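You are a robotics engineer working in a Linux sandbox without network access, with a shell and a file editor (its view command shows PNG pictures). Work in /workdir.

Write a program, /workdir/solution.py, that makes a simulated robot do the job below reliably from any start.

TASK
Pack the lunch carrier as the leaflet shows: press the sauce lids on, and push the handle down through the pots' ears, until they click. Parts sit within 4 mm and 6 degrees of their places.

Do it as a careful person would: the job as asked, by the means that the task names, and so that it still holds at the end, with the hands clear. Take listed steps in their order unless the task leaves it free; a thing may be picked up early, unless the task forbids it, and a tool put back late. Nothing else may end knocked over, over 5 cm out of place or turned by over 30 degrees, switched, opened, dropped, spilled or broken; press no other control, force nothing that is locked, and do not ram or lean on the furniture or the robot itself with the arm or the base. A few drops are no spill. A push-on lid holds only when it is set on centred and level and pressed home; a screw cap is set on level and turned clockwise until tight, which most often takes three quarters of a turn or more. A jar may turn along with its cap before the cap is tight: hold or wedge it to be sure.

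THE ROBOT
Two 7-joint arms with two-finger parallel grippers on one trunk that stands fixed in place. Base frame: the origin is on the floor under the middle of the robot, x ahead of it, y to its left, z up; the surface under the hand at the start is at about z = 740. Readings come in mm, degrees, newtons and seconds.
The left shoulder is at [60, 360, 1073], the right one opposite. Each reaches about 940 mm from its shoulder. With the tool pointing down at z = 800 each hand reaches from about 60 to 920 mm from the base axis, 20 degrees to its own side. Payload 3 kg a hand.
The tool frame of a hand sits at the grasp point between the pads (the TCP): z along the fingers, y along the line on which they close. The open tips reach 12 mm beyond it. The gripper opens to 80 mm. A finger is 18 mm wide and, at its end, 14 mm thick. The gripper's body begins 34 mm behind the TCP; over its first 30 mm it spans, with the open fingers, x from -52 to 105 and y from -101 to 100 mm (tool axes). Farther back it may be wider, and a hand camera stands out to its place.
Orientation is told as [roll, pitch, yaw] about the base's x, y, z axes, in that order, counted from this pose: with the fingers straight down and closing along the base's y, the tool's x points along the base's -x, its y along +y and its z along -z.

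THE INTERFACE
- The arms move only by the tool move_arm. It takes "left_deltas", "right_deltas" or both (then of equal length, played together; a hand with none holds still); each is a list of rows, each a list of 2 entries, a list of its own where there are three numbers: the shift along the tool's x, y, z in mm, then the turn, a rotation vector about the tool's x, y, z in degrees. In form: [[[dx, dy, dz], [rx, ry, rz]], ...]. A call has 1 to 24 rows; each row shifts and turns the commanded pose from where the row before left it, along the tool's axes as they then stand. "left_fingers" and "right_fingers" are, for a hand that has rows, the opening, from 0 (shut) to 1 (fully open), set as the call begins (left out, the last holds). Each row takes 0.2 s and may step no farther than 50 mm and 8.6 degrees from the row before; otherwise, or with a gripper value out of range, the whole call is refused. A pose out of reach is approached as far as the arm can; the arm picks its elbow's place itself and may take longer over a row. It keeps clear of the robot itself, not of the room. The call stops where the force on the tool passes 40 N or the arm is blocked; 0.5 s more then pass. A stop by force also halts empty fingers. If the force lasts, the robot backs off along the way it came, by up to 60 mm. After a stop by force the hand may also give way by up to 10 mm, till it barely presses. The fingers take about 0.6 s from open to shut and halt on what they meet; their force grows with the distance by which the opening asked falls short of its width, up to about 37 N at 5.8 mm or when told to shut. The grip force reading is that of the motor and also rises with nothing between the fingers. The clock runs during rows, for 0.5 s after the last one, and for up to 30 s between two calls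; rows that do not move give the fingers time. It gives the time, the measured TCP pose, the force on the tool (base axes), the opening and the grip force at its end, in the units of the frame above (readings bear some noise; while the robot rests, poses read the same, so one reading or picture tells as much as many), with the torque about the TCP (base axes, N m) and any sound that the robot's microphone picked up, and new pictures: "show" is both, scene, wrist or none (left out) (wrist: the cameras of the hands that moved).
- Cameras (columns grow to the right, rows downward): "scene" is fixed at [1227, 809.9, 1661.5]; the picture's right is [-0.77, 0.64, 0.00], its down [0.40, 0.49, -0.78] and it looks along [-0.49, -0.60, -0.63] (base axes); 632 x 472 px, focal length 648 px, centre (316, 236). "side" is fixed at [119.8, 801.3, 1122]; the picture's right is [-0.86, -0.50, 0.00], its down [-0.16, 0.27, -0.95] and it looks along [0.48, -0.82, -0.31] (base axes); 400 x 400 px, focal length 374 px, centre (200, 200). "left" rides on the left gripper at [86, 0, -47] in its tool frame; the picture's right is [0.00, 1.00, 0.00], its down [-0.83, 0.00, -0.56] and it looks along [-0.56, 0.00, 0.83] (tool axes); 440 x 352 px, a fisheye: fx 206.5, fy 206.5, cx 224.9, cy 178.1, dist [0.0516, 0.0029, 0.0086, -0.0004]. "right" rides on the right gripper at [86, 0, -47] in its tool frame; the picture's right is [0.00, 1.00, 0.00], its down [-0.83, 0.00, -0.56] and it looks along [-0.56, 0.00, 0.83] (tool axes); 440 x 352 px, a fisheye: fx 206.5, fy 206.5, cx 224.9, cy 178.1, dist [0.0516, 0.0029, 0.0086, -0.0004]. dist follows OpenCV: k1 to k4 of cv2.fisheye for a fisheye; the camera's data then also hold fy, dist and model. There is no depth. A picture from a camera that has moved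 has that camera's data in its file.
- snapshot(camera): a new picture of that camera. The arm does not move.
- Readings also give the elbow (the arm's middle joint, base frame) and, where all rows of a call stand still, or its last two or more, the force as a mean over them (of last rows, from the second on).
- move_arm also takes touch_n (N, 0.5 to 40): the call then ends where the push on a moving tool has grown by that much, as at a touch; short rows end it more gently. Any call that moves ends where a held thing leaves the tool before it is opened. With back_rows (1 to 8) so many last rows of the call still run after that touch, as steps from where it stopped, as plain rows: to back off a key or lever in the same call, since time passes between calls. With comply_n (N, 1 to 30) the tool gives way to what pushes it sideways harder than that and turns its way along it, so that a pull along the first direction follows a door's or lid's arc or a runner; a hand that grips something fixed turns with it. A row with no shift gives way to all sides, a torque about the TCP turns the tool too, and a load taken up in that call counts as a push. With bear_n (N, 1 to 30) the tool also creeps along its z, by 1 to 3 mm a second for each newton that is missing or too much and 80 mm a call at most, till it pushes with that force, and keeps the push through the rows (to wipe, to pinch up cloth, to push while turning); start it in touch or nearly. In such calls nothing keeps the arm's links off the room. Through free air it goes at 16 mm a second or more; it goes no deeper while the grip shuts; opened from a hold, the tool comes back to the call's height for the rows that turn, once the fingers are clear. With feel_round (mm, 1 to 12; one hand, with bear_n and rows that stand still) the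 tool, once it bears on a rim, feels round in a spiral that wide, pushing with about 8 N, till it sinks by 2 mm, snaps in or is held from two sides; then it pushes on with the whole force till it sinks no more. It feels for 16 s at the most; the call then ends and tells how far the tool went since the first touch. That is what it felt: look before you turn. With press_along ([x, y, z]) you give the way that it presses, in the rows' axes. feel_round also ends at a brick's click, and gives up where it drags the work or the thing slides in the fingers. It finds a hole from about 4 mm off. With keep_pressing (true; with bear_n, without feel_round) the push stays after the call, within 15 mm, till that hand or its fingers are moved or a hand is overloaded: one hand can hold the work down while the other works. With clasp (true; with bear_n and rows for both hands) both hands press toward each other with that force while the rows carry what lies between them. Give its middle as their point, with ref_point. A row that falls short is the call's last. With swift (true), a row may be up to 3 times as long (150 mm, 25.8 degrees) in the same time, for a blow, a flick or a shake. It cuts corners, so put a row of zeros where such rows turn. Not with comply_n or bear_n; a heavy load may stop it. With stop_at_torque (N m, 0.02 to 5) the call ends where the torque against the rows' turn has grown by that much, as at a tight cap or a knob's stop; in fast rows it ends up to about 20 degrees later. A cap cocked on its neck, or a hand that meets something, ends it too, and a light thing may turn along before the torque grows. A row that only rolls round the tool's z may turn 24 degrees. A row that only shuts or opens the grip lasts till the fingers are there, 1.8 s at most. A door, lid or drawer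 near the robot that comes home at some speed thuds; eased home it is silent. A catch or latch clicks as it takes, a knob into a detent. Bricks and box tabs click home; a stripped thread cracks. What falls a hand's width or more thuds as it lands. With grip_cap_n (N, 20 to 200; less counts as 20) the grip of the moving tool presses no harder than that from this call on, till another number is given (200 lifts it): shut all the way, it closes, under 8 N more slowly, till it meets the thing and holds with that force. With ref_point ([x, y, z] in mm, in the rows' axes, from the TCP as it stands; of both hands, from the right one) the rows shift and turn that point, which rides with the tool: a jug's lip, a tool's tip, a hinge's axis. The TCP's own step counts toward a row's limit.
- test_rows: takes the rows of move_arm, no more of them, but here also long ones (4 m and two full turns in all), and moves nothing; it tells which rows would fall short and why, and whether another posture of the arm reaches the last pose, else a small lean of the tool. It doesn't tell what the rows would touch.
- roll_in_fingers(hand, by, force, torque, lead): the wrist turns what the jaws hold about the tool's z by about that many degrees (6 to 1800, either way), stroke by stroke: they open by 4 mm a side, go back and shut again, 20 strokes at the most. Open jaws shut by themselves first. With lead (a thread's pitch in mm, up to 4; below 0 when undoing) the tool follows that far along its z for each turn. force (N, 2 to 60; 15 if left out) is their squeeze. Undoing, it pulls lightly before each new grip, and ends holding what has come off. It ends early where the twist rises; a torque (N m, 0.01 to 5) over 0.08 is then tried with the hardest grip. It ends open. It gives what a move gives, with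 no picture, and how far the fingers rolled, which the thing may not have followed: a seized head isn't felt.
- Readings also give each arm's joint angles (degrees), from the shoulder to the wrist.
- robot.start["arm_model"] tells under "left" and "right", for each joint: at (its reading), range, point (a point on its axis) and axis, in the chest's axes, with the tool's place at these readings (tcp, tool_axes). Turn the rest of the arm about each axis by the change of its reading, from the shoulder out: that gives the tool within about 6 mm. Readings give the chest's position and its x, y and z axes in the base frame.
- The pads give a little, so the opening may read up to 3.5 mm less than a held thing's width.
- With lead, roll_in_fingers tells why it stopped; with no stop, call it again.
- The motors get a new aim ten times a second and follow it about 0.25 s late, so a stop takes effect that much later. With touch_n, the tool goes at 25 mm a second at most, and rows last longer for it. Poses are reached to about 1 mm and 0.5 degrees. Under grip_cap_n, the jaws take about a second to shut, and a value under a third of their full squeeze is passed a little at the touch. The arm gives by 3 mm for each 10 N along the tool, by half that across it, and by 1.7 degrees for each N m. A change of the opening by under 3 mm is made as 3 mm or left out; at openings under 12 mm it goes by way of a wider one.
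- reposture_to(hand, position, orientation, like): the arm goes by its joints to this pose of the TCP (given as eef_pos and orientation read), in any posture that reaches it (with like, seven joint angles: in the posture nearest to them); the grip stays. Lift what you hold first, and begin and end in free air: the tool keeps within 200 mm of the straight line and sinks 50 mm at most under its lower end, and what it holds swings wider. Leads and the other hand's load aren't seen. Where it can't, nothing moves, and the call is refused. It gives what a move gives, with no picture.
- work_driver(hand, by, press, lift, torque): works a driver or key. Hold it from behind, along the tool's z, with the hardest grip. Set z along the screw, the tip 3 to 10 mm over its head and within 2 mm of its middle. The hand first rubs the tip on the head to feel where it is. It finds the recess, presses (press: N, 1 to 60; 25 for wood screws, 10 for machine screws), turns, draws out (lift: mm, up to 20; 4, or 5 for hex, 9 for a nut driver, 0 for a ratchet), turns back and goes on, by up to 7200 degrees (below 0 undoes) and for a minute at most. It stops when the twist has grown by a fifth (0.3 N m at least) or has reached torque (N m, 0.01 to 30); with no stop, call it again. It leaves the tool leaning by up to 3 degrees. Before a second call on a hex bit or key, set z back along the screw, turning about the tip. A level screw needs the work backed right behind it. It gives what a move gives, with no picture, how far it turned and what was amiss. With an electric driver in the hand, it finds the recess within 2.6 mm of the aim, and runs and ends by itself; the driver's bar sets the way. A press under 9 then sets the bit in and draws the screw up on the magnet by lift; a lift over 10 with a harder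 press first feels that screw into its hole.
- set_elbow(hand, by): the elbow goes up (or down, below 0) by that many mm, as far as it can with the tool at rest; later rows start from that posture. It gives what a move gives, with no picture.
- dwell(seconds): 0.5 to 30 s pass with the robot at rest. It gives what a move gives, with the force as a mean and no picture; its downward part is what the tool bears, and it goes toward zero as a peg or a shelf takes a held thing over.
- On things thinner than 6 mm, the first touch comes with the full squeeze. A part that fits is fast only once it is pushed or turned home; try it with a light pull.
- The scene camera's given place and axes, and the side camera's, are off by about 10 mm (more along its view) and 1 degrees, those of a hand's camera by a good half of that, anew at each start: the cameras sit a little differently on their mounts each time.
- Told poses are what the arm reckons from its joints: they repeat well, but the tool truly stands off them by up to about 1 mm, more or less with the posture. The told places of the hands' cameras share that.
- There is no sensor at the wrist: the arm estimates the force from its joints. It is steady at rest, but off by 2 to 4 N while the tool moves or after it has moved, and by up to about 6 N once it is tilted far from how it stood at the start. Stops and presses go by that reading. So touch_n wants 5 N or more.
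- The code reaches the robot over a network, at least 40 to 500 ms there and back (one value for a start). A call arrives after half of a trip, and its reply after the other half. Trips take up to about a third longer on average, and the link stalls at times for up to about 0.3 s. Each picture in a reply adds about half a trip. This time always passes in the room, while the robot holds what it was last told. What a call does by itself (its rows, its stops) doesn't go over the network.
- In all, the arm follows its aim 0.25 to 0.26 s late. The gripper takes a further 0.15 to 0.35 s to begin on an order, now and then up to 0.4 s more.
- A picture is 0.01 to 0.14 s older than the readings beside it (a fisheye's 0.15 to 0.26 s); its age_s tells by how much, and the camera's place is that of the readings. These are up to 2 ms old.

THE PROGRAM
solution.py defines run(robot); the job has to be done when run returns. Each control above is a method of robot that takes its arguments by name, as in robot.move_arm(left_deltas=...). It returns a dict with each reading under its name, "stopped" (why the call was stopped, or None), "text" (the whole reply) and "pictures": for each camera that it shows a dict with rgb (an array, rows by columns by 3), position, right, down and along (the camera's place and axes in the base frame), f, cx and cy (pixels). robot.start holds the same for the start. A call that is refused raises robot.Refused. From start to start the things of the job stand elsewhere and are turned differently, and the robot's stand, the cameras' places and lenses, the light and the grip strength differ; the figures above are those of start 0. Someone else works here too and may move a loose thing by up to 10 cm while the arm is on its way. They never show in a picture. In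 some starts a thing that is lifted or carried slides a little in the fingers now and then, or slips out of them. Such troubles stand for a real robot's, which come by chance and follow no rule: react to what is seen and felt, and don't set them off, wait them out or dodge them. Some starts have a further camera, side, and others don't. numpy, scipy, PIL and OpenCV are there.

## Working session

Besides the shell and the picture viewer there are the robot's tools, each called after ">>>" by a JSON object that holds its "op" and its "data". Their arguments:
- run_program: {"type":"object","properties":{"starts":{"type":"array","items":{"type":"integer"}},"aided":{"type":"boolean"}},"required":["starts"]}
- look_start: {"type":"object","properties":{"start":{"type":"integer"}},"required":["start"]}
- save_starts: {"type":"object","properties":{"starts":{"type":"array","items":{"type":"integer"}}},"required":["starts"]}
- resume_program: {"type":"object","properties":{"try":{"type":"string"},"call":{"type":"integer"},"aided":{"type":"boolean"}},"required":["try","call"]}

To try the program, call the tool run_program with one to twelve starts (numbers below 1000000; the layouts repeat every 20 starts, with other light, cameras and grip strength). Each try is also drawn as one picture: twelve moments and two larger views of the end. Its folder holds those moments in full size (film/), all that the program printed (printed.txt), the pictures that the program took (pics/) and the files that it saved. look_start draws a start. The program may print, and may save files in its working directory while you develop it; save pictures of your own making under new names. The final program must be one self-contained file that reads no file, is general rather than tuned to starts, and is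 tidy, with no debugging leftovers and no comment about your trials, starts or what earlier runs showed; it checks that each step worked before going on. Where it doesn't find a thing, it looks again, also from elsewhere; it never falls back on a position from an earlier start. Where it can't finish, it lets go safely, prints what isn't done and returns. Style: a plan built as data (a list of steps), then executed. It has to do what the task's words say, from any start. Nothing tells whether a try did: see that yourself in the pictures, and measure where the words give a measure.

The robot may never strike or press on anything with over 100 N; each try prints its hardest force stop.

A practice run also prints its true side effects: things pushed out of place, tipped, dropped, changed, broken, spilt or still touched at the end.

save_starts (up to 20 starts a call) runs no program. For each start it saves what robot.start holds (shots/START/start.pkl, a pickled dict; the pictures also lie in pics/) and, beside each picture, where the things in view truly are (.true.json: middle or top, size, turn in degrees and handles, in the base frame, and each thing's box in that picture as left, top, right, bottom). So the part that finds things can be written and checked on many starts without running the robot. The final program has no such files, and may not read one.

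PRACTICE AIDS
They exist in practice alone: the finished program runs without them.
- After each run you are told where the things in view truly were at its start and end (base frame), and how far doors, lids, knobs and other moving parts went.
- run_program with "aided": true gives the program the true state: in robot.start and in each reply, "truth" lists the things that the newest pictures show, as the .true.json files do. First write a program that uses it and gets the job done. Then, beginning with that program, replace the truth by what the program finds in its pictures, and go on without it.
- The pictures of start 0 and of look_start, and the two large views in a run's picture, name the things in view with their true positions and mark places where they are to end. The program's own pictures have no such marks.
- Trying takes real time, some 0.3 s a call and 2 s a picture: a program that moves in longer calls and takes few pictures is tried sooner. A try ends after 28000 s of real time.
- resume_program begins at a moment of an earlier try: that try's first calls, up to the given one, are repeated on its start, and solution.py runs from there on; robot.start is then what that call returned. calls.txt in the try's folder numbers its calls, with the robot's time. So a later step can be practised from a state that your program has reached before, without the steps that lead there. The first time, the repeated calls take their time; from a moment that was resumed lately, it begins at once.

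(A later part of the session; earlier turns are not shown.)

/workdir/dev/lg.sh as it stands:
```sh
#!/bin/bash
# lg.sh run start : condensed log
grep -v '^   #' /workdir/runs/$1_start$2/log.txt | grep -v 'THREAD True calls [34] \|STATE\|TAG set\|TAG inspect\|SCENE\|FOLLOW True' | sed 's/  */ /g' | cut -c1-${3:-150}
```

>>> {"op": "run_program", "data": {"starts": [500,501,502,504,506,508,509,510,514,515,516,519], "aided": true}}

```text
start 500: the program ran to its end; ended at 731 s after 349 calls; force stops 0; side effects: none; picture: runs/025_start500/film.png
truly, at the start (base frame, mm): blue carrier pot middle [640.0, -50.0, 773.0], turned -90.0 degrees; yellow carrier pot middle [683.0, 125.0, 773.0], turned -90.0 degrees; green carrier pot middle [522.0, 125.0, 773.0], turned -90.0 degrees; red carrier lid middle [727.0, 352.0, 763.0], turned 135.0 degrees; boiled potato middle [747.0, -167.0, 764.0], turned 87.0 degrees; corn cob slice middle [560.0, -175.0, 761.0], turned -90.0 degrees; boiled potato middle [821.0, -339.0, 756.0], turned 177.0 degrees; corn cob slice middle [738.0, -222.0, 761.0], turned 3.0 degrees; boiled potato middle [647.0, -175.0, 764.0], turned 10.0 degrees; corn cob slice middle [488.0, -175.0, 761.0], turned -90.0 degrees; boiled potato middle [468.0, -329.0, 764.0], turned 87.0 degrees; corn cob slice middle [488.0, -243.0, 761.0], turned -90.0 degrees; chilli sauce cup middle [560.0, 335.0, 762.0], turned -90.0 degrees; chilli sauce cup middle [560.0, 260.0, 762.0], turned -90.0 degrees; sauce cup lid middle [492.0, 397.0, 749.0], turned 92.0 degrees; sauce cup lid middle [449.0, 247.0, 752.0], turned -78.0 degrees
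truly, at the end (base frame, mm): blue carrier pot middle [641.0, -51.0, 773.0], turned -90.0 degrees; yellow carrier pot middle [641.0, -51.0, 818.0], turned -90.0 degrees; green carrier pot middle [643.0, -51.0, 863.0], turned -90.0 degrees; red carrier lid middle [644.0, -53.0, 898.0], turned 105.0 degrees; boiled potato middle [616.0, -78.0, 769.0], turned 12.0 degrees; corn cob slice middle [615.0, -25.0, 811.0], turned 15.0 degrees; boiled potato middle [667.0, -79.0, 769.0], turned 177.0 degrees; corn cob slice middle [668.0, -79.0, 811.0], turned 18.0 degrees; boiled potato middle [669.0, -24.0, 769.0], turned -35.0 degrees; corn cob slice middle [668.0, -25.0, 811.0], turned -105.0 degrees; boiled potato middle [614.0, -24.0, 769.0], turned -168.0 degrees; corn cob slice middle [615.0, -79.0, 811.0], turned -120.0 degrees; chilli sauce cup middle [643.0, -22.0, 857.0], turned -106.0 degrees; chilli sauce cup middle [645.0, -81.0, 857.0], turned -151.0 degrees; sauce cup lid middle [643.0, -22.0, 870.0], turned 94.0 degrees; sauce cup lid middle [645.0, -81.0, 870.0], turned -115.0 degrees
The lunch carrier is packed.

start 501: the program ran to its end; ended at 802 s after 378 calls; force stops 0; side effects: none; picture: runs/025_start501/film.png
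truly, at the start (base frame, mm): blue carrier pot middle [640.0, -100.0, 773.0], turned -90.0 degrees; yellow carrier pot middle [683.0, 75.0, 773.0], turned -90.0 degrees; green carrier pot middle [469.0, 10.0, 773.0], turned 89.0 degrees; red carrier lid middle [751.0, 260.0, 763.0], turned 180.0 degrees; boiled potato middle [816.0, -444.0, 756.0], turned -4.0 degrees; corn cob slice middle [779.0, -367.0, 753.0], turned -13.0 degrees; boiled potato middle [718.0, -294.0, 764.0], turned -40.0 degrees; corn cob slice middle [550.0, -280.0, 761.0], turned 88.0 degrees; boiled potato middle [647.0, -225.0, 764.0], turned 10.0 degrees; corn cob slice middle [499.0, -195.0, 761.0], turned 28.0 degrees; boiled potato middle [646.0, -293.0, 764.0], turned 60.0 degrees; corn cob slice middle [491.0, -324.0, 761.0], turned 170.0 degrees; chilli sauce cup middle [526.0, 342.0, 759.0], turned -164.0 degrees; chilli sauce cup middle [560.0, 210.0, 762.0], turned -90.0 degrees; sauce cup lid middle [447.0, 331.0, 749.0], turned -49.0 degrees; sauce cup lid middle [629.0, 331.0, 752.0], turned 11.0 degrees
truly, at the end (base frame, mm): blue carrier pot middle [641.0, -100.0, 773.0], turned -90.0 degrees; yellow carrier pot middle [641.0, -100.0, 818.0], turned -90.0 degrees; green carrier pot middle [642.0, -100.0, 863.0], turned 90.0 degrees; red carrier lid middle [643.0, -100.0, 898.0], turned 135.0 degrees; boiled potato middle [668.0, -128.0, 769.0], turned 11.0 degrees; corn cob slice middle [668.0, -127.0, 811.0], turned 47.0 degrees; boiled potato middle [614.0, -127.0, 769.0], turned -130.0 degrees; corn cob slice middle [669.0, -72.0, 811.0], turned 103.0 degrees; boiled potato middle [668.0, -73.0, 769.0], turned -35.0 degrees; corn cob slice middle [614.0, -73.0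, 811.0], turned 119.0 degrees; boiled potato middle [613.0, -73.0, 769.0], turned 150.0 degrees; corn cob slice middle [615.0, -128.0, 811.0], turned 140.0 degrees; chilli sauce cup middle [642.0, -71.0, 857.0], turned -133.0 degrees; chilli sauce cup middle [643.0, -130.0, 857.0], turned -137.0 degrees; sauce cup lid middle [643.0, -130.0, 870.0], turned -79.0 degrees; sauce cup lid middle [642.0, -71.0, 870.0], turned 13.0 degrees
a sauce cup into each ring of the green pot: the sauce cup can't be made out from near
The lunch carrier is packed.

start 502: the program ran to its end; ended at 758 s after 350 calls; force stops 0; side effects: none; picture: runs/025_start502/film.png
truly, at the start (base frame, mm): blue carrier pot middle [678.0, -46.0, 773.0], turned 178.0 degrees; yellow carrier pot middle [682.0, 124.0, 773.0], turned -90.0 degrees; green carrier pot middle [521.0, 124.0, 773.0], turned -90.0 degrees; red carrier lid middle [752.0, 321.0, 763.0], turned 107.0 degrees; boiled potato middle [536.0, -275.0, 764.0], turned 166.0 degrees; corn cob slice middle [647.0, -204.0, 761.0], turned 160.0 degrees; boiled potato middle [717.0, -245.0, 764.0], turned -40.0 degrees; corn cob slice middle [633.0, -279.0, 761.0], turned 178.0 degrees; boiled potato middle [528.0, -55.0, 764.0], turned -2.0 degrees; corn cob slice middle [481.0, -220.0, 761.0], turned 91.0 degrees; boiled potato middle [818.0, -301.0, 756.0], turned -87.0 degrees; corn cob slice middle [763.0, -373.0, 759.0], turned 21.0 degrees; chilli sauce cup middle [560.0, 334.0, 762.0], turned -90.0 degrees; chilli sauce cup middle [549.0, 268.0, 762.0], turned 86.0 degrees; sauce cup lid middle [456.0, 371.0, 751.0], turned 2.0 degrees; sauce cup lid middle [464.0, 242.0, 752.0], turned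 -178.0 degrees
truly, at the end (base frame, mm): blue carrier pot middle [679.0, -46.0, 773.0], turned 178.0 degrees; yellow carrier pot middle [680.0, -45.0, 818.0], turned 178.0 degrees; green carrier pot middle [680.0, -47.0, 863.0], turned 178.0 degrees; red carrier lid middle [681.0, -47.0, 898.0], turned 75.0 degrees; boiled potato middle [706.0, -19.0, 769.0], turned 119.0 degrees; corn cob slice middle [708.0, -19.0, 811.0], turned 158.0 degrees; boiled potato middle [652.0, -18.0, 769.0], turned 78.0 degrees; corn cob slice middle [653.0, -17.0, 811.0], turned -139.0 degrees; boiled potato middle [705.0, -75.0, 769.0], turned 11.0 degrees; corn cob slice middle [705.0, -73.0, 811.0], turned 134.0 degrees; boiled potato middle [652.0, -71.0, 769.0], turned 45.0 degrees; corn cob slice middle [652.0, -70.0, 811.0], turned -88.0 degrees; chilli sauce cup middle [710.0, -49.0, 857.0], turned 177.0 degrees; chilli sauce cup middle [651.0, -48.0, 857.0], turned 159.0 degrees; sauce cup lid middle [710.0, -49.0, 870.0], turned 43.0 degrees; sauce cup lid middle [651.0, -48.0, 870.0], turned -89.0 degrees
The lunch carrier is packed.

start 504: the program ran to its end; ended at 721 s after 361 calls; force stops 0; side effects: none; picture: runs/025_start504/film.png
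truly, at the start (base frame, mm): blue carrier pot middle [640.0, -150.0, 773.0], turned -90.0 degrees; yellow carrier pot middle [683.0, 25.0, 773.0], turned -90.0 degrees; green carrier pot middle [486.0, -11.0, 773.0], turned 92.0 degrees; red carrier lid middle [699.0, 295.0, 762.0], turned 2.0 degrees; boiled potato middle [718.0, -276.0, 764.0], turned -90.0 degrees; corn cob slice middle [559.0, -323.0, 761.0], turned 151.0 degrees; boiled potato middle [779.0, -449.0, 756.0], turned 172.0 degrees; corn cob slice middle [472.0, -399.0, 761.0], turned -17.0 degrees; boiled potato middle [647.0, -275.0, 764.0], turned 10.0 degrees; corn cob slice middle [475.0, -253.0, 761.0], turned 77.0 degrees; boiled potato middle [706.0, -362.0, 764.0], turned -116.0 degrees; corn cob slice middle [640.0, -358.0, 761.0], turned -59.0 degrees; chilli sauce cup middle [560.0, 235.0, 762.0], turned -90.0 degrees; chilli sauce cup middle [560.0, 160.0, 762.0], turned -90.0 degrees; sauce cup lid middle [480.0, 275.0, 752.0], turned -134.0 degrees; sauce cup lid middle [485.0, 160.0, 752.0], turned -90.0 degrees
truly, at the end (base frame, mm): blue carrier pot middle [640.0, -150.0, 773.0], turned -90.0 degrees; yellow carrier pot middle [641.0, -150.0, 818.0], turned -90.0 degrees; green carrier pot middle [641.0, -149.0, 863.0], turned 89.0 degrees; red carrier lid middle [640.0, -150.0, 898.0], turned -74.0 degrees; boiled potato middle [613.0, -176.0, 769.0], turned -165.0 degrees; corn cob slice middle [667.0, -124.0, 811.0], turned 165.0 degrees; boiled potato middle [667.0, -179.0, 769.0], turned -53.0 degrees; corn cob slice middle [668.0, -178.0, 811.0], turned 117.0 degrees; boiled potato middle [668.0, -122.0, 769.0], turned -5.0 degrees; corn cob slice middle [613.0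, -124.0, 811.0], turned 170.0 degrees; boiled potato middle [613.0, -122.0, 769.0], turned -13.0 degrees; corn cob slice middle [615.0, -177.0, 811.0], turned -104.0 degrees; chilli sauce cup middle [640.0, -179.0, 857.0], turned -137.0 degrees; chilli sauce cup middle [641.0, -120.0, 857.0], turned -45.0 degrees; sauce cup lid middle [640.0, -179.0, 870.0], turned -135.0 degrees; sauce cup lid middle [641.0, -120.0, 870.0], turned -91.0 degrees
a sauce cup into each ring of the green pot: the right hand did not arrive: stopped in row 6 (right hand): the held thing left the tool; the commanded pose is now the measured one
The lunch carrier is packed.

start 506: the program ran to its end; ended at 691 s after 384 calls; force stops 0; side effects: none; picture: runs/025_start506/film.png
truly, at the start (base frame, mm): blue carrier pot middle [640.0, -150.0, 773.0], turned -90.0 degrees; yellow carrier pot middle [683.0, 25.0, 773.0], turned -90.0 degrees; green carrier pot middle [522.0, 25.0, 773.0], turned -90.0 degrees; red carrier lid middle [745.0, 205.0, 763.0], turned -107.0 degrees; boiled potato middle [718.0, -276.0, 764.0], turned -90.0 degrees; corn cob slice middle [560.0, -275.0, 761.0], turned -90.0 degrees; boiled potato middle [628.0, -363.0, 764.0], turned 32.0 degrees; corn cob slice middle [705.0, -368.0, 761.0], turned -173.0 degrees; boiled potato middle [647.0, -275.0, 764.0], turned 10.0 degrees; corn cob slice middle [546.0, -369.0, 761.0], turned -136.0 degrees; boiled potato middle [459.0, -426.0, 764.0], turned -172.0 degrees; corn cob slice middle [509.0, -298.0, 761.0], turned 88.0 degrees; chilli sauce cup middle [560.0, 235.0, 762.0], turned -90.0 degrees; chilli sauce cup middle [618.0, 159.0, 762.0], turned 61.0 degrees; sauce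 cup lid middle [485.0, 235.0, 752.0], turned -90.0 degrees; sauce cup lid middle [485.0, 160.0, 752.0], turned -90.0 degrees
truly, at the end (base frame, mm): blue carrier pot middle [640.0, -150.0, 773.0], turned -90.0 degrees; yellow carrier pot middle [640.0, -149.0, 818.0], turned -90.0 degrees; green carrier pot middle [642.0, -148.0, 863.0], turned -91.0 degrees; red carrier lid middle [642.0, -148.0, 898.0], turned -138.0 degrees; boiled potato middle [612.0, -124.0, 769.0], turned -45.0 degrees; corn cob slice middle [613.0, -122.0, 811.0], turned 15.0 degrees; boiled potato middle [614.0, -175.0, 769.0], turned 32.0 degrees; corn cob slice middle [667.0, -175.0, 811.0], turned -148.0 degrees; boiled potato middle [668.0, -122.0, 769.0], turned -5.0 degrees; corn cob slice middle [614.0, -176.0, 811.0], turned -165.0 degrees; boiled potato middle [666.0, -178.0, 769.0], turned -67.0 degrees; corn cob slice middle [669.0, -121.0, 811.0], turned 57.0 degrees; chilli sauce cup middle [642.0, -178.0, 857.0], turned 180.0 degrees; chilli sauce cup middle [641.0, -118.0, 857.0], turned 105.0 degrees; sauce cup lid middle [642.0, -178.0, 870.0], turned -90.0 degrees; sauce cup lid middle [641.0, -118.0, 870.0], turned -76.0 degrees
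the handle pushed down through the ears: the right hand did not arrive: stopped in row 6 (right hand): the held thing left the tool; the commanded pose is now the measured one
The lunch carrier is packed.

start 508: the program ran to its end; ended at 820 s after 411 calls; force stops 0; side effects: none; picture: runs/025_start508/film.png
truly, at the start (base frame, mm): blue carrier pot middle [642.0, -269.0, 773.0], turned -90.0 degrees; yellow carrier pot middle [684.0, -93.0, 773.0], turned -90.0 degrees; green carrier pot middle [523.0, -95.0, 773.0], turned -90.0 degrees; red carrier lid middle [733.0, 157.0, 763.0], turned -47.0 degrees; boiled potato middle [785.0, -578.0, 756.0], turned 69.0 degrees; corn cob slice middle [563.0, -394.0, 761.0], turned -90.0 degrees; boiled potato middle [698.0, -479.0, 764.0], turned 116.0 degrees; corn cob slice middle [727.0, -392.0, 761.0], turned 64.0 degrees; boiled potato middle [531.0, -239.0, 764.0], turned 81.0 degrees; corn cob slice middle [491.0, -395.0, 761.0], turned -90.0 degrees; boiled potato middle [631.0, -465.0, 764.0], turned 39.0 degrees; corn cob slice middle [473.0, -504.0, 761.0], turned 179.0 degrees; chilli sauce cup middle [559.0, 116.0, 762.0], turned -90.0 degrees; chilli sauce cup middle [560.0, 41.0, 762.0], turned -90.0 degrees; sauce cup lid middle [477.0, 179.0, 749.0], turned 42.0 degrees; sauce cup lid middle [484.0, 86.0, 752.0], turned 132.0 degrees
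truly, at the end (base frame, mm): blue carrier pot middle [643.0, -271.0, 773.0], turned -90.0 degrees; yellow carrier pot middle [645.0, -271.0, 818.0], turned -89.0 degrees; green carrier pot middle [645.0, -273.0, 863.0], turned -90.0 degrees; red carrier lid middle [646.0, -271.0, 898.0], turned -94.0 degrees; boiled potato middle [615.0, -243.0, 769.0], turned -170.0 degrees; corn cob slice middle [618.0, -245.0, 811.0], turned 16.0 degrees; boiled potato middle [617.0, -296.0, 769.0], turned 71.0 degrees; corn cob slice middle [672.0, -298.0, 811.0], turned 65.0 degrees; boiled potato middle [670.0, -244.0, 769.0], turned 97.0 degrees; corn cob slice middle [619.0, -299.0, 811.0], turned -98.0 degrees; boiled potato middle [672.0, -298.0, 769.0], turned -6.0 degrees; corn cob slice middle [672.0, -244.0, 811.0], turned -136.0 degrees; chilli sauce cup middle [647.0, -302.0, 857.0], turned -163.0 degrees; chilli sauce cup middle [645.0, -242.0, 857.0], turned -59.0 degrees; sauce cup lid middle [647.0, -302.0, 870.0], turned 28.0 degrees; sauce cup lid middle [645.0, -242.0, 870.0], turned 147.0 degrees
a corn slice into each quarter of the yellow pot: the corn slice can't be made out from near
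the red lid onto the green pot: the right hand did not arrive: stopped in row 6 (right hand): the held thing left the tool; the commanded pose is now the measured one
The lunch carrier is packed.

start 509: the program ran to its end; ended at 804 s after 397 calls; force stops 0; side effects: none; picture: runs/025_start509/film.png
truly, at the start (base frame, mm): blue carrier pot middle [606.0, -58.0, 773.0], turned -170.0 degrees; yellow carrier pot middle [683.0, 125.0, 773.0], turned -90.0 degrees; green carrier pot middle [522.0, 125.0, 773.0], turned -90.0 degrees; red carrier lid middle [755.0, 330.0, 763.0], turned 67.0 degrees; boiled potato middle [825.0, -345.0, 757.0], turned 170.0 degrees; corn cob slice middle [560.0, -175.0, 761.0], turned -90.0 degrees; boiled potato middle [674.0, -245.0, 764.0], turned -86.0 degrees; corn cob slice middle [751.0, -178.0, 761.0], turned -25.0 degrees; boiled potato middle [647.0, -175.0, 764.0], turned 10.0 degrees; corn cob slice middle [475.0, -174.0, 761.0], turned -157.0 degrees; boiled potato middle [598.0, -249.0, 764.0], turned 11.0 degrees; corn cob slice middle [540.0, -235.0, 761.0], turned 2.0 degrees; chilli sauce cup middle [560.0, 335.0, 762.0], turned -90.0 degrees; chilli sauce cup middle [573.0, 273.0, 762.0], turned -78.0 degrees; sauce cup lid middle [454.0, 397.0, 749.0], turned 85.0 degrees; sauce cup lid middle [475.0, 259.0, 752.0], turned -145.0 degrees
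truly, at the end (base frame, mm): blue carrier pot middle [607.0, -58.0, 773.0], turned -170.0 degrees; yellow carrier pot middle [607.0, -58.0, 818.0], turned -169.0 degrees; green carrier pot middle [608.0, -58.0, 863.0], turned -169.0 degrees; red carrier lid middle [607.0, -59.0, 898.0], turned 33.0 degrees; boiled potato middle [586.0, -90.0, 770.0], turned 30.0 degrees; corn cob slice middle [574.0, -37.0, 811.0], turned -19.0 degrees; boiled potato middle [630.0, -27.0, 769.0], turned -136.0 degrees; corn cob slice middle [588.0, -89.0, 811.0], turned -104.0 degrees; boiled potato middle [638.0, -82.0, 769.0], turned -100.0 degrees; corn cob slice middle [629.0, -25.0, 811.0], turned -145.0 degrees; boiled potato middle [574.0, -37.0, 769.0], turned 19.0 degrees; corn cob slice middle [637.0, -80.0, 811.0], turned 73.0 degrees; chilli sauce cup middle [639.0, -54.0, 857.0], turned 176.0 degrees; chilli sauce cup middle [577.0, -66.0, 857.0], turned 23.0 degrees; sauce cup lid middle [577.0, -66.0, 870.0], turned -11.0 degrees; sauce cup lid middle [639.0, -54.0, 870.0], turned 136.0 degrees
a potato into each quarter of the blue pot: the fingers met something on their way to the potato
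The lunch carrier is packed.

start 510: the program ran to its end; ended at 828 s after 383 calls; force stops 0; side effects: none; picture: runs/025_start510/film.png
truly, at the start (base frame, mm): blue carrier pot middle [640.0, -200.0, 773.0], turned -90.0 degrees; yellow carrier pot middle [683.0, -25.0, 773.0], turned -90.0 degrees; green carrier pot middle [522.0, -25.0, 773.0], turned -90.0 degrees; red carrier lid middle [679.0, 193.0, 763.0], turned 164.0 degrees; boiled potato middle [747.0, -292.0, 764.0], turned 57.0 degrees; corn cob slice middle [602.0, -405.0, 761.0], turned 102.0 degrees; boiled potato middle [669.0, -358.0, 764.0], turned -1.0 degrees; corn cob slice middle [755.0, -525.0, 761.0], turned -168.0 degrees; boiled potato middle [583.0, -323.0, 764.0], turned -37.0 degrees; corn cob slice middle [469.0, -458.0, 761.0], turned -6.0 degrees; boiled potato middle [485.0, -298.0, 764.0], turned 9.0 degrees; corn cob slice middle [488.0, -366.0, 761.0], turned -21.0 degrees; chilli sauce cup middle [560.0, 185.0, 762.0], turned -90.0 degrees; chilli sauce cup middle [560.0, 110.0, 762.0], turned -90.0 degrees; sauce cup lid middle [478.0, 234.0, 751.0], turned 72.0 degrees; sauce cup lid middle [468.0, 148.0, 752.0], turned -66.0 degrees
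truly, at the end (base frame, mm): blue carrier pot middle [641.0, -200.0, 773.0], turned -90.0 degrees; yellow carrier pot middle [641.0, -199.0, 818.0], turned -90.0 degrees; green carrier pot middle [642.0, -200.0, 863.0], turned -90.0 degrees; red carrier lid middle [643.0, -199.0, 898.0], turned 104.0 degrees; boiled potato middle [668.0, -227.0, 769.0], turned 57.0 degrees; corn cob slice middle [669.0, -172.0, 811.0], turned 88.0 degrees; boiled potato middle [615.0, -227.0, 769.0], turned -45.0 degrees; corn cob slice middle [668.0, -227.0, 811.0], turned -138.0 degrees; boiled potato middle [669.0, -172.0, 769.0], turned -51.0 degrees; corn cob slice middle [615.0, -227.0, 811.0], turned 46.0 degrees; boiled potato middle [614.0, -173.0, 769.0], turned 85.0 degrees; corn cob slice middle [614.0, -173.0, 811.0], turned 85.0 degrees; chilli sauce cup middle [644.0, -229.0, 857.0], turned -180.0 degrees; chilli sauce cup middle [643.0, -171.0, 857.0], turned -60.0 degrees; sauce cup lid middle [644.0, -229.0, 870.0], turned 58.0 degrees; sauce cup lid middle [643.0, -171.0, 870.0], turned -65.0 degrees
a corn slice into each quarter of the yellow pot: the right hand did not arrive: stopped in row 4 (right hand): the held thing left the tool; the commanded pose is now the measured one
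The lunch carrier is packed.

start 514: the program ran to its end; ended at 871 s after 411 calls; force stops 0; side effects: none; picture: runs/025_start514/film.png
truly, at the start (base frame, mm): blue carrier pot middle [585.0, -46.0, 773.0], turned -178.0 degrees; yellow carrier pot middle [683.0, 125.0, 773.0], turned -90.0 degrees; green carrier pot middle [522.0, 125.0, 773.0], turned -90.0 degrees; red carrier lid middle [762.0, 328.0, 763.0], turned 102.0 degrees; boiled potato middle [718.0, -176.0, 764.0], turned -90.0 degrees; corn cob slice middle [461.0, -332.0, 761.0], turned 29.0 degrees; boiled potato middle [753.0, -291.0, 764.0], turned 50.0 degrees; corn cob slice middle [584.0, -239.0, 761.0], turned 169.0 degrees; boiled potato middle [647.0, -175.0, 764.0], turned 10.0 degrees; corn cob slice middle [488.0, -175.0, 761.0], turned -90.0 degrees; boiled potato middle [646.0, -243.0, 764.0], turned 60.0 degrees; corn cob slice middle [508.0, -262.0, 761.0], turned -176.0 degrees; chilli sauce cup middle [635.0, 351.0, 762.0], turned 81.0 degrees; chilli sauce cup middle [560.0, 260.0, 762.0], turned -90.0 degrees; sauce cup lid middle [447.0, 376.0, 750.0], turned -133.0 degrees; sauce cup lid middle [466.0, 253.0, 752.0], turned 96.0 degrees
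truly, at the end (base frame, mm): blue carrier pot middle [586.0, -46.0, 773.0], turned -178.0 degrees; yellow carrier pot middle [586.0, -47.0, 818.0], turned -178.0 degrees; green carrier pot middle [585.0, -46.0, 863.0], turned -178.0 degrees; red carrier lid middle [584.0, -47.0, 898.0], turned 104.0 degrees; boiled potato middle [558.0, -21.0, 769.0], turned 53.0 degrees; corn cob slice middle [612.0, -19.0, 811.0], turned 47.0 degrees; boiled potato middle [561.0, -74.0, 769.0], turned -38.0 degrees; corn cob slice middle [557.0, -22.0, 811.0], turned -98.0 degrees; boiled potato middle [615.0, -71.0, 769.0], turned 27.0 degrees; corn cob slice middle [613.0, -74.0, 811.0], turned -13.0 degrees; boiled potato middle [612.0, -17.0, 769.0], turned 77.0 degrees; corn cob slice middle [562.0, -75.0, 811.0], turned 156.0 degrees; chilli sauce cup middle [615.0, -47.0, 857.0], turned -3.0 degrees; chilli sauce cup middle [556.0, -47.0, 857.0], turned 2.0 degrees; sauce cup lid middle [615.0, -47.0, 870.0], turned -42.0 degrees; sauce cup lid middle [556.0, -47.0, 870.0], turned 177.0 degrees
a sauce cup into each ring of the green pot: the left hand did not arrive: stopped in row 6 (left hand): the held thing left the tool; the commanded pose is now the measured one
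a lid pressed onto each sauce cup: the left hand did not arrive: stopped in row 10 (left hand): the held thing left the tool; the commanded pose is now the measured one
The lunch carrier is packed.

start 515: the program ran to its end; ended at 779 s after 401 calls; force stops 0; side effects: none; picture: runs/025_start515/film.png
truly, at the start (base frame, mm): blue carrier pot middle [640.0, -50.0, 773.0], turned -90.0 degrees; yellow carrier pot middle [683.0, 125.0, 773.0], turned -90.0 degrees; green carrier pot middle [522.0, 125.0, 773.0], turned -90.0 degrees; red carrier lid middle [748.0, 370.0, 763.0], turned -25.0 degrees; boiled potato middle [718.0, -176.0, 764.0], turned -90.0 degrees; corn cob slice middle [554.0, -279.0, 761.0], turned -92.0 degrees; boiled potato middle [718.0, -244.0, 764.0], turned -40.0 degrees; corn cob slice middle [771.0, -336.0, 757.0], turned -61.0 degrees; boiled potato middle [620.0, -170.0, 764.0], turned -59.0 degrees; corn cob slice middle [488.0, -175.0, 761.0], turned -90.0 degrees; boiled potato middle [646.0, -243.0, 764.0], turned 60.0 degrees; corn cob slice middle [488.0, -243.0, 761.0], turned -90.0 degrees; chilli sauce cup middle [566.0, 393.0, 758.0], turned -6.0 degrees; chilli sauce cup middle [555.0, 301.0, 762.0], turned -161.0 degrees; sauce cup lid middle [495.0, 396.0, 749.0], turned -169.0 degrees; sauce cup lid middle [440.0, 262.0, 752.0], turned -125.0 degrees
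truly, at the end (base frame, mm): blue carrier pot middle [641.0, -50.0, 773.0], turned -90.0 degrees; yellow carrier pot middle [641.0, -50.0, 818.0], turned -91.0 degrees; green carrier pot middle [641.0, -51.0, 863.0], turned -91.0 degrees; red carrier lid middle [643.0, -51.0, 898.0], turned -55.0 degrees; corn cob slice middle [613.0, -77.0, 811.0], turned -137.0 degrees; boiled potato middle [667.0, -77.0, 769.0], turned -25.0 degrees; corn cob slice middle [669.0, -77.0, 811.0], turned -106.0 degrees; boiled potato middle [668.0, -23.0, 769.0], turned -56.0 degrees; corn cob slice middle [614.0, -23.0, 811.0], turned -15.0 degrees; boiled potato middle [611.0, -21.0, 769.0], turned 149.0 degrees; corn cob slice middle [668.0, -22.0, 811.0], turned -75.0 degrees; chilli sauce cup middle [642.0, -21.0, 857.0], turned -38.0 degrees; chilli sauce cup middle [642.0, -81.0, 857.0], turned 137.0 degrees; sauce cup lid middle [642.0, -81.0, 870.0], turned -155.0 degrees; sauce cup lid middle [642.0, -21.0, 870.0], turned 112.0 degrees; carrier handle middle [641.0, -50.0, 862.0], turned -90.0 degrees
a potato into each quarter of the blue pot: the fingers missed the potato
a sauce cup into each ring of the green pot: no hand can get at a sauce cup
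The lunch carrier is packed.

start 516: the program ran to its end; ended at 880 s after 442 calls; force stops 0; side effects: none; picture: runs/025_start516/film.png
truly, at the start (base frame, mm): blue carrier pot middle [640.0, -50.0, 773.0], turned -90.0 degrees; yellow carrier pot middle [683.0, 125.0, 773.0], turned -90.0 degrees; green carrier pot middle [481.0, 96.0, 773.0], turned -84.0 degrees; red carrier lid middle [770.0, 352.0, 762.0], turned 3.0 degrees; boiled potato middle [718.0, -176.0, 764.0], turned -90.0 degrees; corn cob slice middle [558.0, -273.0, 761.0], turned 116.0 degrees; boiled potato middle [734.0, -303.0, 764.0], turned 140.0 degrees; corn cob slice middle [463.0, -327.0, 761.0], turned 59.0 degrees; boiled potato middle [647.0, -175.0, 764.0], turned 10.0 degrees; corn cob slice middle [488.0, -175.0, 761.0], turned -90.0 degrees; boiled potato middle [624.0, -264.0, 764.0], turned -178.0 degrees; corn cob slice middle [488.0, -243.0, 761.0], turned -90.0 degrees; chilli sauce cup middle [555.0, 369.0, 762.0], turned 87.0 degrees; chilli sauce cup middle [507.0, 249.0, 762.0], turned -5.0 degrees; sauce cup lid middle [635.0, 258.0, 752.0], turned -131.0 degrees; sauce cup lid middle [428.0, -68.0, 750.0], turned -108.0 degrees
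truly, at the end (base frame, mm): blue carrier pot middle [640.0, -50.0, 773.0], turned -90.0 degrees; yellow carrier pot middle [641.0, -50.0, 818.0], turned -90.0 degrees; green carrier pot middle [642.0, -51.0, 863.0], turned -90.0 degrees; red carrier lid middle [641.0, -52.0, 898.0], turned -12.0 degrees; boiled potato middle [615.0, -76.0, 769.0], turned 180.0 degrees; corn cob slice middle [668.0, -77.0, 811.0], turned 160.0 degrees; boiled potato middle [667.0, -78.0, 769.0], turned -145.0 degrees; corn cob slice middle [667.0, -24.0, 811.0], turned 74.0 degrees; boiled potato middle [667.0, -22.0, 769.0], turned -5.0 degrees; corn cob slice middle [614.0, -23.0, 811.0], turned -15.0 degrees; boiled potato middle [614.0, -23.0, 769.0], turned -88.0 degrees; corn cob slice middle [616.0, -77.0, 811.0], turned -149.0 degrees; chilli sauce cup middle [643.0, -22.0, 857.0], turned 72.0 degrees; chilli sauce cup middle [643.0, -80.0, 857.0], turned -50.0 degrees; sauce cup lid middle [643.0, -80.0, 870.0], turned -175.0 degrees; sauce cup lid middle [643.0, -22.0, 870.0], turned -15.0 degrees
a corn slice into each quarter of the yellow pot: the right hand did not arrive: stopped in row 8 (right hand): the held thing left the tool; the commanded pose is now the measured one
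the red lid onto the green pot: the left hand did not arrive: stopped in row 9 (left hand): the held thing left the tool; the commanded pose is now the measured one
the red lid onto the green pot: the left hand did not arrive: stopped in row 6 (left hand): the held thing left the tool; the commanded pose is now the measured one
The lunch carrier is packed.

start 519: the program ran to its end; ended at 715 s after 358 calls; force stops 0; side effects: none; picture: runs/025_start519/film.png
truly, at the start (base frame, mm): blue carrier pot middle [640.0, -250.0, 773.0], turned -90.0 degrees; yellow carrier pot middle [683.0, -75.0, 773.0], turned -90.0 degrees; green carrier pot middle [522.0, -75.0, 773.0], turned -90.0 degrees; red carrier lid middle [696.0, 197.0, 762.0], turned 49.0 degrees; boiled potato middle [720.0, -472.0, 764.0], turned 163.0 degrees; corn cob slice middle [560.0, -375.0, 761.0], turned -90.0 degrees; boiled potato middle [851.0, -534.0, 756.0], turned 130.0 degrees; corn cob slice middle [560.0, -443.0, 761.0], turned -90.0 degrees; boiled potato middle [647.0, -375.0, 764.0], turned 10.0 degrees; corn cob slice middle [480.0, -390.0, 761.0], turned 34.0 degrees; boiled potato middle [715.0, -390.0, 764.0], turned -56.0 degrees; corn cob slice middle [620.0, -439.0, 761.0], turned 6.0 degrees; chilli sauce cup middle [557.0, 162.0, 762.0], turned -113.0 degrees; chilli sauce cup middle [682.0, 44.0, 762.0], turned 101.0 degrees; sauce cup lid middle [477.0, 147.0, 752.0], turned -134.0 degrees; sauce cup lid middle [430.0, 50.0, 750.0], turned -152.0 degrees
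truly, at the end (base frame, mm): blue carrier pot middle [641.0, -250.0, 773.0], turned -90.0 degrees; yellow carrier pot middle [641.0, -250.0, 818.0], turned -90.0 degrees; green carrier pot middle [642.0, -250.0, 863.0], turned -90.0 degrees; red carrier lid middle [643.0, -249.0, 898.0], turned -40.0 degrees; boiled potato middle [665.0, -277.0, 769.0], turned -167.0 degrees; corn cob slice middle [614.0, -224.0, 811.0], turned -15.0 degrees; boiled potato middle [612.0, -223.0, 769.0], turned -124.0 degrees; corn cob slice middle [615.0, -278.0, 811.0], turned -59.0 degrees; boiled potato middle [668.0, -222.0, 769.0], turned -35.0 degrees; corn cob slice middle [668.0, -223.0, 811.0], turned 49.0 degrees; boiled potato middle [614.0, -277.0, 769.0], turned -146.0 degrees; corn cob slice middle [667.0, -275.0, 811.0], turned 67.0 degrees; chilli sauce cup middle [643.0, -279.0, 857.0], turned 170.0 degrees; chilli sauce cup middle [643.0, -221.0, 857.0], turned 146.0 degrees; sauce cup lid middle [643.0, -279.0, 870.0], turned -147.0 degrees; sauce cup lid middle [643.0, -221.0, 870.0], turned 116.0 degrees
The lunch carrier is packed.
```

```bash
cd /workdir/dev; ./lg.sh 025 515 190 | head -70
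```

```text
TAG begin
TAG take right cost 31 potato[ 644.9 -243.1 748. ]y0.0t0.0 pick [ 641.3 -246.7 772.5]rpy[ 0. -7. 45.] put [615.6 -26.4 776.6]rpy[ -0. -7. 135.]
TOOK True potato[ 644.7 -242.8 748.1]y45.0t0.0 | true-est [ 1.3 0.8 25.5] tilt 0
HOLD potato slide 0.0 agree 0.91 used False | true-est [-0.3 1.5 -0.4] tilt 1
LOWER short 0.4 end [611.5 -22.6 752.1]y135.0t0.1 is [611.6 -22.4 762.4]y134.9t0.1
CHECK potato err [ 1.7 1.8 -0. ]y0.0t0.0 agree 0.72 shift [ 0.4 -0.4] | true-est [0.4 0.3 0.5] tilt 0
TAG take right cost 36 potato[ 618.6 -168.9 748. ]y0.0t0.0 pick [ 616.1 -173.3 772.5]rpy[ 0. -7. 60.] put [662.9 -26.4 776.6]rpy[ 0. -7. 45.]
PRINT a potato into each quarter of the blue pot: the fingers missed the potato
TAG survey potato
TAG take right cost 37 potato[ 533.3 -131.7 747.9]y0.0t0.0 pick [ 529. -134.2 772.4]rpy[ 0. -7. 30.] put [663.1 -27.4 776.6]rpy[ 0. -7. 45.]
TOOK True potato[ 533.2 -131.4 748.1]y30.0t0.0 | true-est [ 0.8 -0.6 24.5] tilt 0
HOLD potato slide 0.0 agree 0.88 used False | true-est [ 0.1 -0.4 0.4] tilt 0
LOWER short 0.1 end [666.6 -22.7 752.1]y45.0t0.1 is [666.6 -22.6 762.2]y44.9t0.0
CHECK potato err [ 0.1 -0.2 -0. ]y0.0t0.0 agree 0.88 shift [ 0.4 -0.5] | true-est [ 0.6 -0.2 0.5] tilt 0
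TAG take right cost 37 potato[ 716.5 -175.7 747.9]y-0.0t0.0 pick [ 712.9 -172.1 772.4]rpy[ -0. 7. 135.] put [615.7 -73.4 776.5]rpy[ 0. 7. 45.]
TOOK True potato[ 717.5 -175.3 748.1]y135.0t0.0 | true-est [ 0.5 -0.7 25.5] tilt 0
HOLD potato slide 0.0 agree 0.73 used False | true-est [-0.2 -0.4 0.5] tilt 0
LOWER short 0.6 end [612.6 -76.8 752. ]y45.0t0.1 is [612.3 -77.2 762.6]y44.9t0.1
CHECK potato err [-0.4 0.8 0. ]y0.0t0.0 agree 0.93 shift [ 0.5 -0.5] | true-est [-0.3 0. 0.6] tilt 0
TAG take right cost 42 potato[ 717.5 -243. 748. ]y-0.0t0.0 pick [ 715. -238.7 772.5]rpy[ 0. 7. 120.] put [663.6 -73.1 776.5]rpy[ -0. 7. 135.]
TOOK True potato[ 717.6 -243.5 748.1]y120.0t0.0 | true-est [ 0.4 -0.5 25.5] tilt 1
HOLD potato slide 0.0 agree 0.85 used False | true-est [ 0.1 -0.4 -0.4] tilt 1
LOWER short 0.6 end [666.3 -77.1 752. ]y135.0t0.1 is [665.9 -76.6 762.6]y135.1t0.1
CHECK potato err [ 0.4 1. -0. ]y-0.0t0.0 agree 0.93 shift [ 0.7 -0.5] | true-est [ 0.8 -0.5 0.6] tilt 0
TAG take right cost 6 yellow pot[682.5 124.1 747.9]y90.0t0.1 pick [629.4 88.6 790. ]rpy[ 0. -0. 124.] put [585.9 -85.2 834.5]rpy[ -0. -0. 124.]
TOOK True yellow pot[682.7 124.6 747.8]y89.9t0.2 | true-est [ 0.2 -0.5 24.2] tilt 0 yaw 0.1
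HOLD yellow pot slide 0.0 agree 0.58 used False | true-est [-0.2 -0.8 -1.7] tilt 0 yaw 0.1
LOWER short 1.8 end [639.8 -50. 792.6]y89.8t0.1 is [639.8 -50.1 794.3]y89.8t0.1
CHECK yellow pot err [-0.4 0.4 0. ]y0.0t0.0 agree 0.95 shift [ 0.9 -0.4] | true-est [0.5 0.3 0.4] tilt 0 yaw 0.2
TAG take right cost 29 corn slice[ 488. -174.8 748. ]y-0.0t0.0 pick [ 485.5 -179.2 775. ]rpy[-0. -7. 60.] put [616.1 -26.8 824.1]rpy[ -0. -7. 135.]
TOOK True corn slice[ 488.1 -174.7 747.9]y60.0t0.0 | true-est [-1.1 -0.3 25.1] tilt 0
HOLD corn slice slide 0.0 agree 0.65 used False | true-est [ 0.4 -0.7 0.1] tilt 0
LOWER short 0.0 end [612.8 -23. 797.1]y134.8t0.1 is [612.8 -22.4 804.6]y135.0t0.1
CHECK corn slice err [ 0.4 -0.1 -0. ]y0.0t0.0 agree 0.85 shift [ 0.8 -0.3] | true-est [ 0.1 -0.5 0.9] tilt 0
TAG take right cost 34 corn slice[ 488.1 -242.8 748. ]y-0.0t0.0 pick [ 483.7 -245.3 775. ]rpy[ 0. -7. 30.] put [663.2 -26.7 824.1]rpy[ 0. -7. 45.]
TOOK True corn slice[ 487.7 -243. 748. ]y30.0t0.0 | true-est [ 0.3 0. 25. ] tilt 0
HOLD corn slice slide 0.0 agree 0.67 used False | true-est [-0.2 0.5 -0.3] tilt 0
LOWER short 0.3 end [667. -22.7 797.1]y44.7t0.1 is [667.1 -22.6 804.9]y44.9t0.3
CHECK corn slice err [ 0.9 -0.2 -0. ]y-0.0t0.0 agree 0.86 shift [ 0.8 -0.6] | true-est [0.1 0.5 0.9] tilt 0
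TAG take right cost 33 corn slice[ 554.2 -279.1 748. ]y0.0t0.0 pick [ 554.2 -274.1 775. ]rpy[ 0. 7. 90.] put [616. -73.7 824. ]rpy[ 0. 7. 45.]
TOOK True corn slice[ 554. -278.8 748. ]y90.0t0.0 | true-est [ 0. -0.2 25. ] tilt 0
HOLD corn slice slide 0.0 agree 0.61 used False | true-est [-0.4 -0.5 0.1] tilt 0
LOWER short 0.5 end [612.9 -77.1 797. ]y44.7t0.1 is [612.8 -76.9 805. ]y44.6t0.2
CHECK corn slice err [-0.2 0.2 -0. ]y-0.0t0.0 agree 0.86 shift [ 0.8 -0.5] | true-est [ 0.3 -0.2 1. ] tilt 0
TAG take right cost 46 corn slice[ 766.6 -335.8 745.7]y-0.0t19.0 pick [ 770.7 -335.6 772.8]rpy[-0. 12. 0.] put [663.3 -73.5 824. ]rpy[ 0. -7. -46.]
TOOK True corn slice[ 767.5 -335.6 745.4]y-0.0t17.9 | true-est [ 0.5 0.7 24.2] tilt 18
HOLD corn slice slide 0.0 agree 0.75 used False | true-est [ 0.6 -0.4 0. ] tilt 1
LOWER short -0.1 end [667.6 -77.5 797. ]y-45.5t0.1 is [667.6 -77.3 804.5]y-45.7t0.2
CHECK corn slice err [ 0.4 -1.2 -0. ]y0.0t0.0 agree 0.83 shift [ 0.4 -0.5] | true-est [0. 0.5 1. ] tilt 0
TAG take right cost 5 green pot[521.4 124.6 748. ]y90.0t0.1 pick [468.2 89. 790. ]rpy[ -0. -0. 124.] put [586.8 -85.4 879.5]rpy[ -0. -0. 123.]
TOOK True green pot[521.4 124.6 748.1]y89.8t0.3 | true-est [ 0.5 -1.4 24.9] tilt 0 yaw 0.2
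HOLD green pot slide 0.0 agree 0.51 used False | true-est [ 0.3 0.2 -0.3] tilt 0 yaw 0.6
LOWER short 0.6 end [640. -50. 837.6]y89.5t0.1 is [640.3 -50.7 838.3]y89.5t0.3
CHECK green pot err [-1.1 0.8 0. ]y0.0t0.0 agree 0.93 shift [ 0.8 -0.4] | true-est [ 0.5 -0. 0.4] tilt 0 yaw 0.5
TAG take left cost 15 sauce cup[565. 389.1 744.9]y-0.3t16.9 pick [567.8 394.1 774.7]rpy[ -9. -4. -61.] put [639.7 -25.5 872.1]rpy[ 0. 10. -90.]
TOOK True sauce cup[566.3 389.7 744.2]y-59.1t14.5 | true-est [-0.3 -0.2 26.3] tilt 15
HOLD sauce cup slide 0.0 agree 0.94 used False | true-est [0.5 1. 0.2] tilt 0
LOWER short 0.5 end [640. -21.2 842.1]y-90.5t0.1 is [640. -21.9 842.6]y-90.5t0.2
CHECK sauce cup err [ 0. -0.4 0. ]y0.0t0.0 agree 0.82 shift [ 0.7 -0.6] | true-est [0.3 0.6 0.9] tilt 0
PRINT a sauce cup into each ring of the green pot: no hand can get at a sauce cup
TAG survey sauce cup
TAG take left cost 14 sauce cup[554.4 300.5 748. ]y0.0t0.0 pick [550.5 302.7 778. ]rpy[ 0. -5. -30.] put [639.7 -77. 872. ]rpy[ 0. -5. -91.]
TOOK True sauce cup[555.2 300.8 747.4]y-30.0t0.0 | true-est [-0.2 1.2 25.6] tilt 0
HOLD sauce cup slide 0.0 agree 0.83 used False | true-est [ 0.8 0.3 -0.1] tilt 0
LOWER short 0.6 end [638.8 -82. 842. ]y-91.0t0.1 is [639. -81.7 842.6]y-90.8t0.1
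CHECK sauce cup err [ 0.5 -1. -0. ]y0.0t0.0 agree 0.92 shift [ 0.4 -0.7] | true-est [1.2 0.1 1. ] tilt 0
TAG take left cost 32 sauce lid[495.2 394.9 744. ]y0.1t11.9 pick [495. 397.6 756.6]rpy[ 1. -12. -90.] put [639.8 -81.1 879.8]rpy[ 0. 0. -90.]
TOOK True sauce lid[494.7 394.5 743.1]y-90.1t9.9 | true-est [ 0.3 0.8 27.5] tilt 11
TAG aside [530. 334. 748.]y-45.0t0.0
LOWER short -0.6 end [530. 334. 748.]y-45.0t0.0 is [530.8 334.1 747.4]y-45.2t0.1
```

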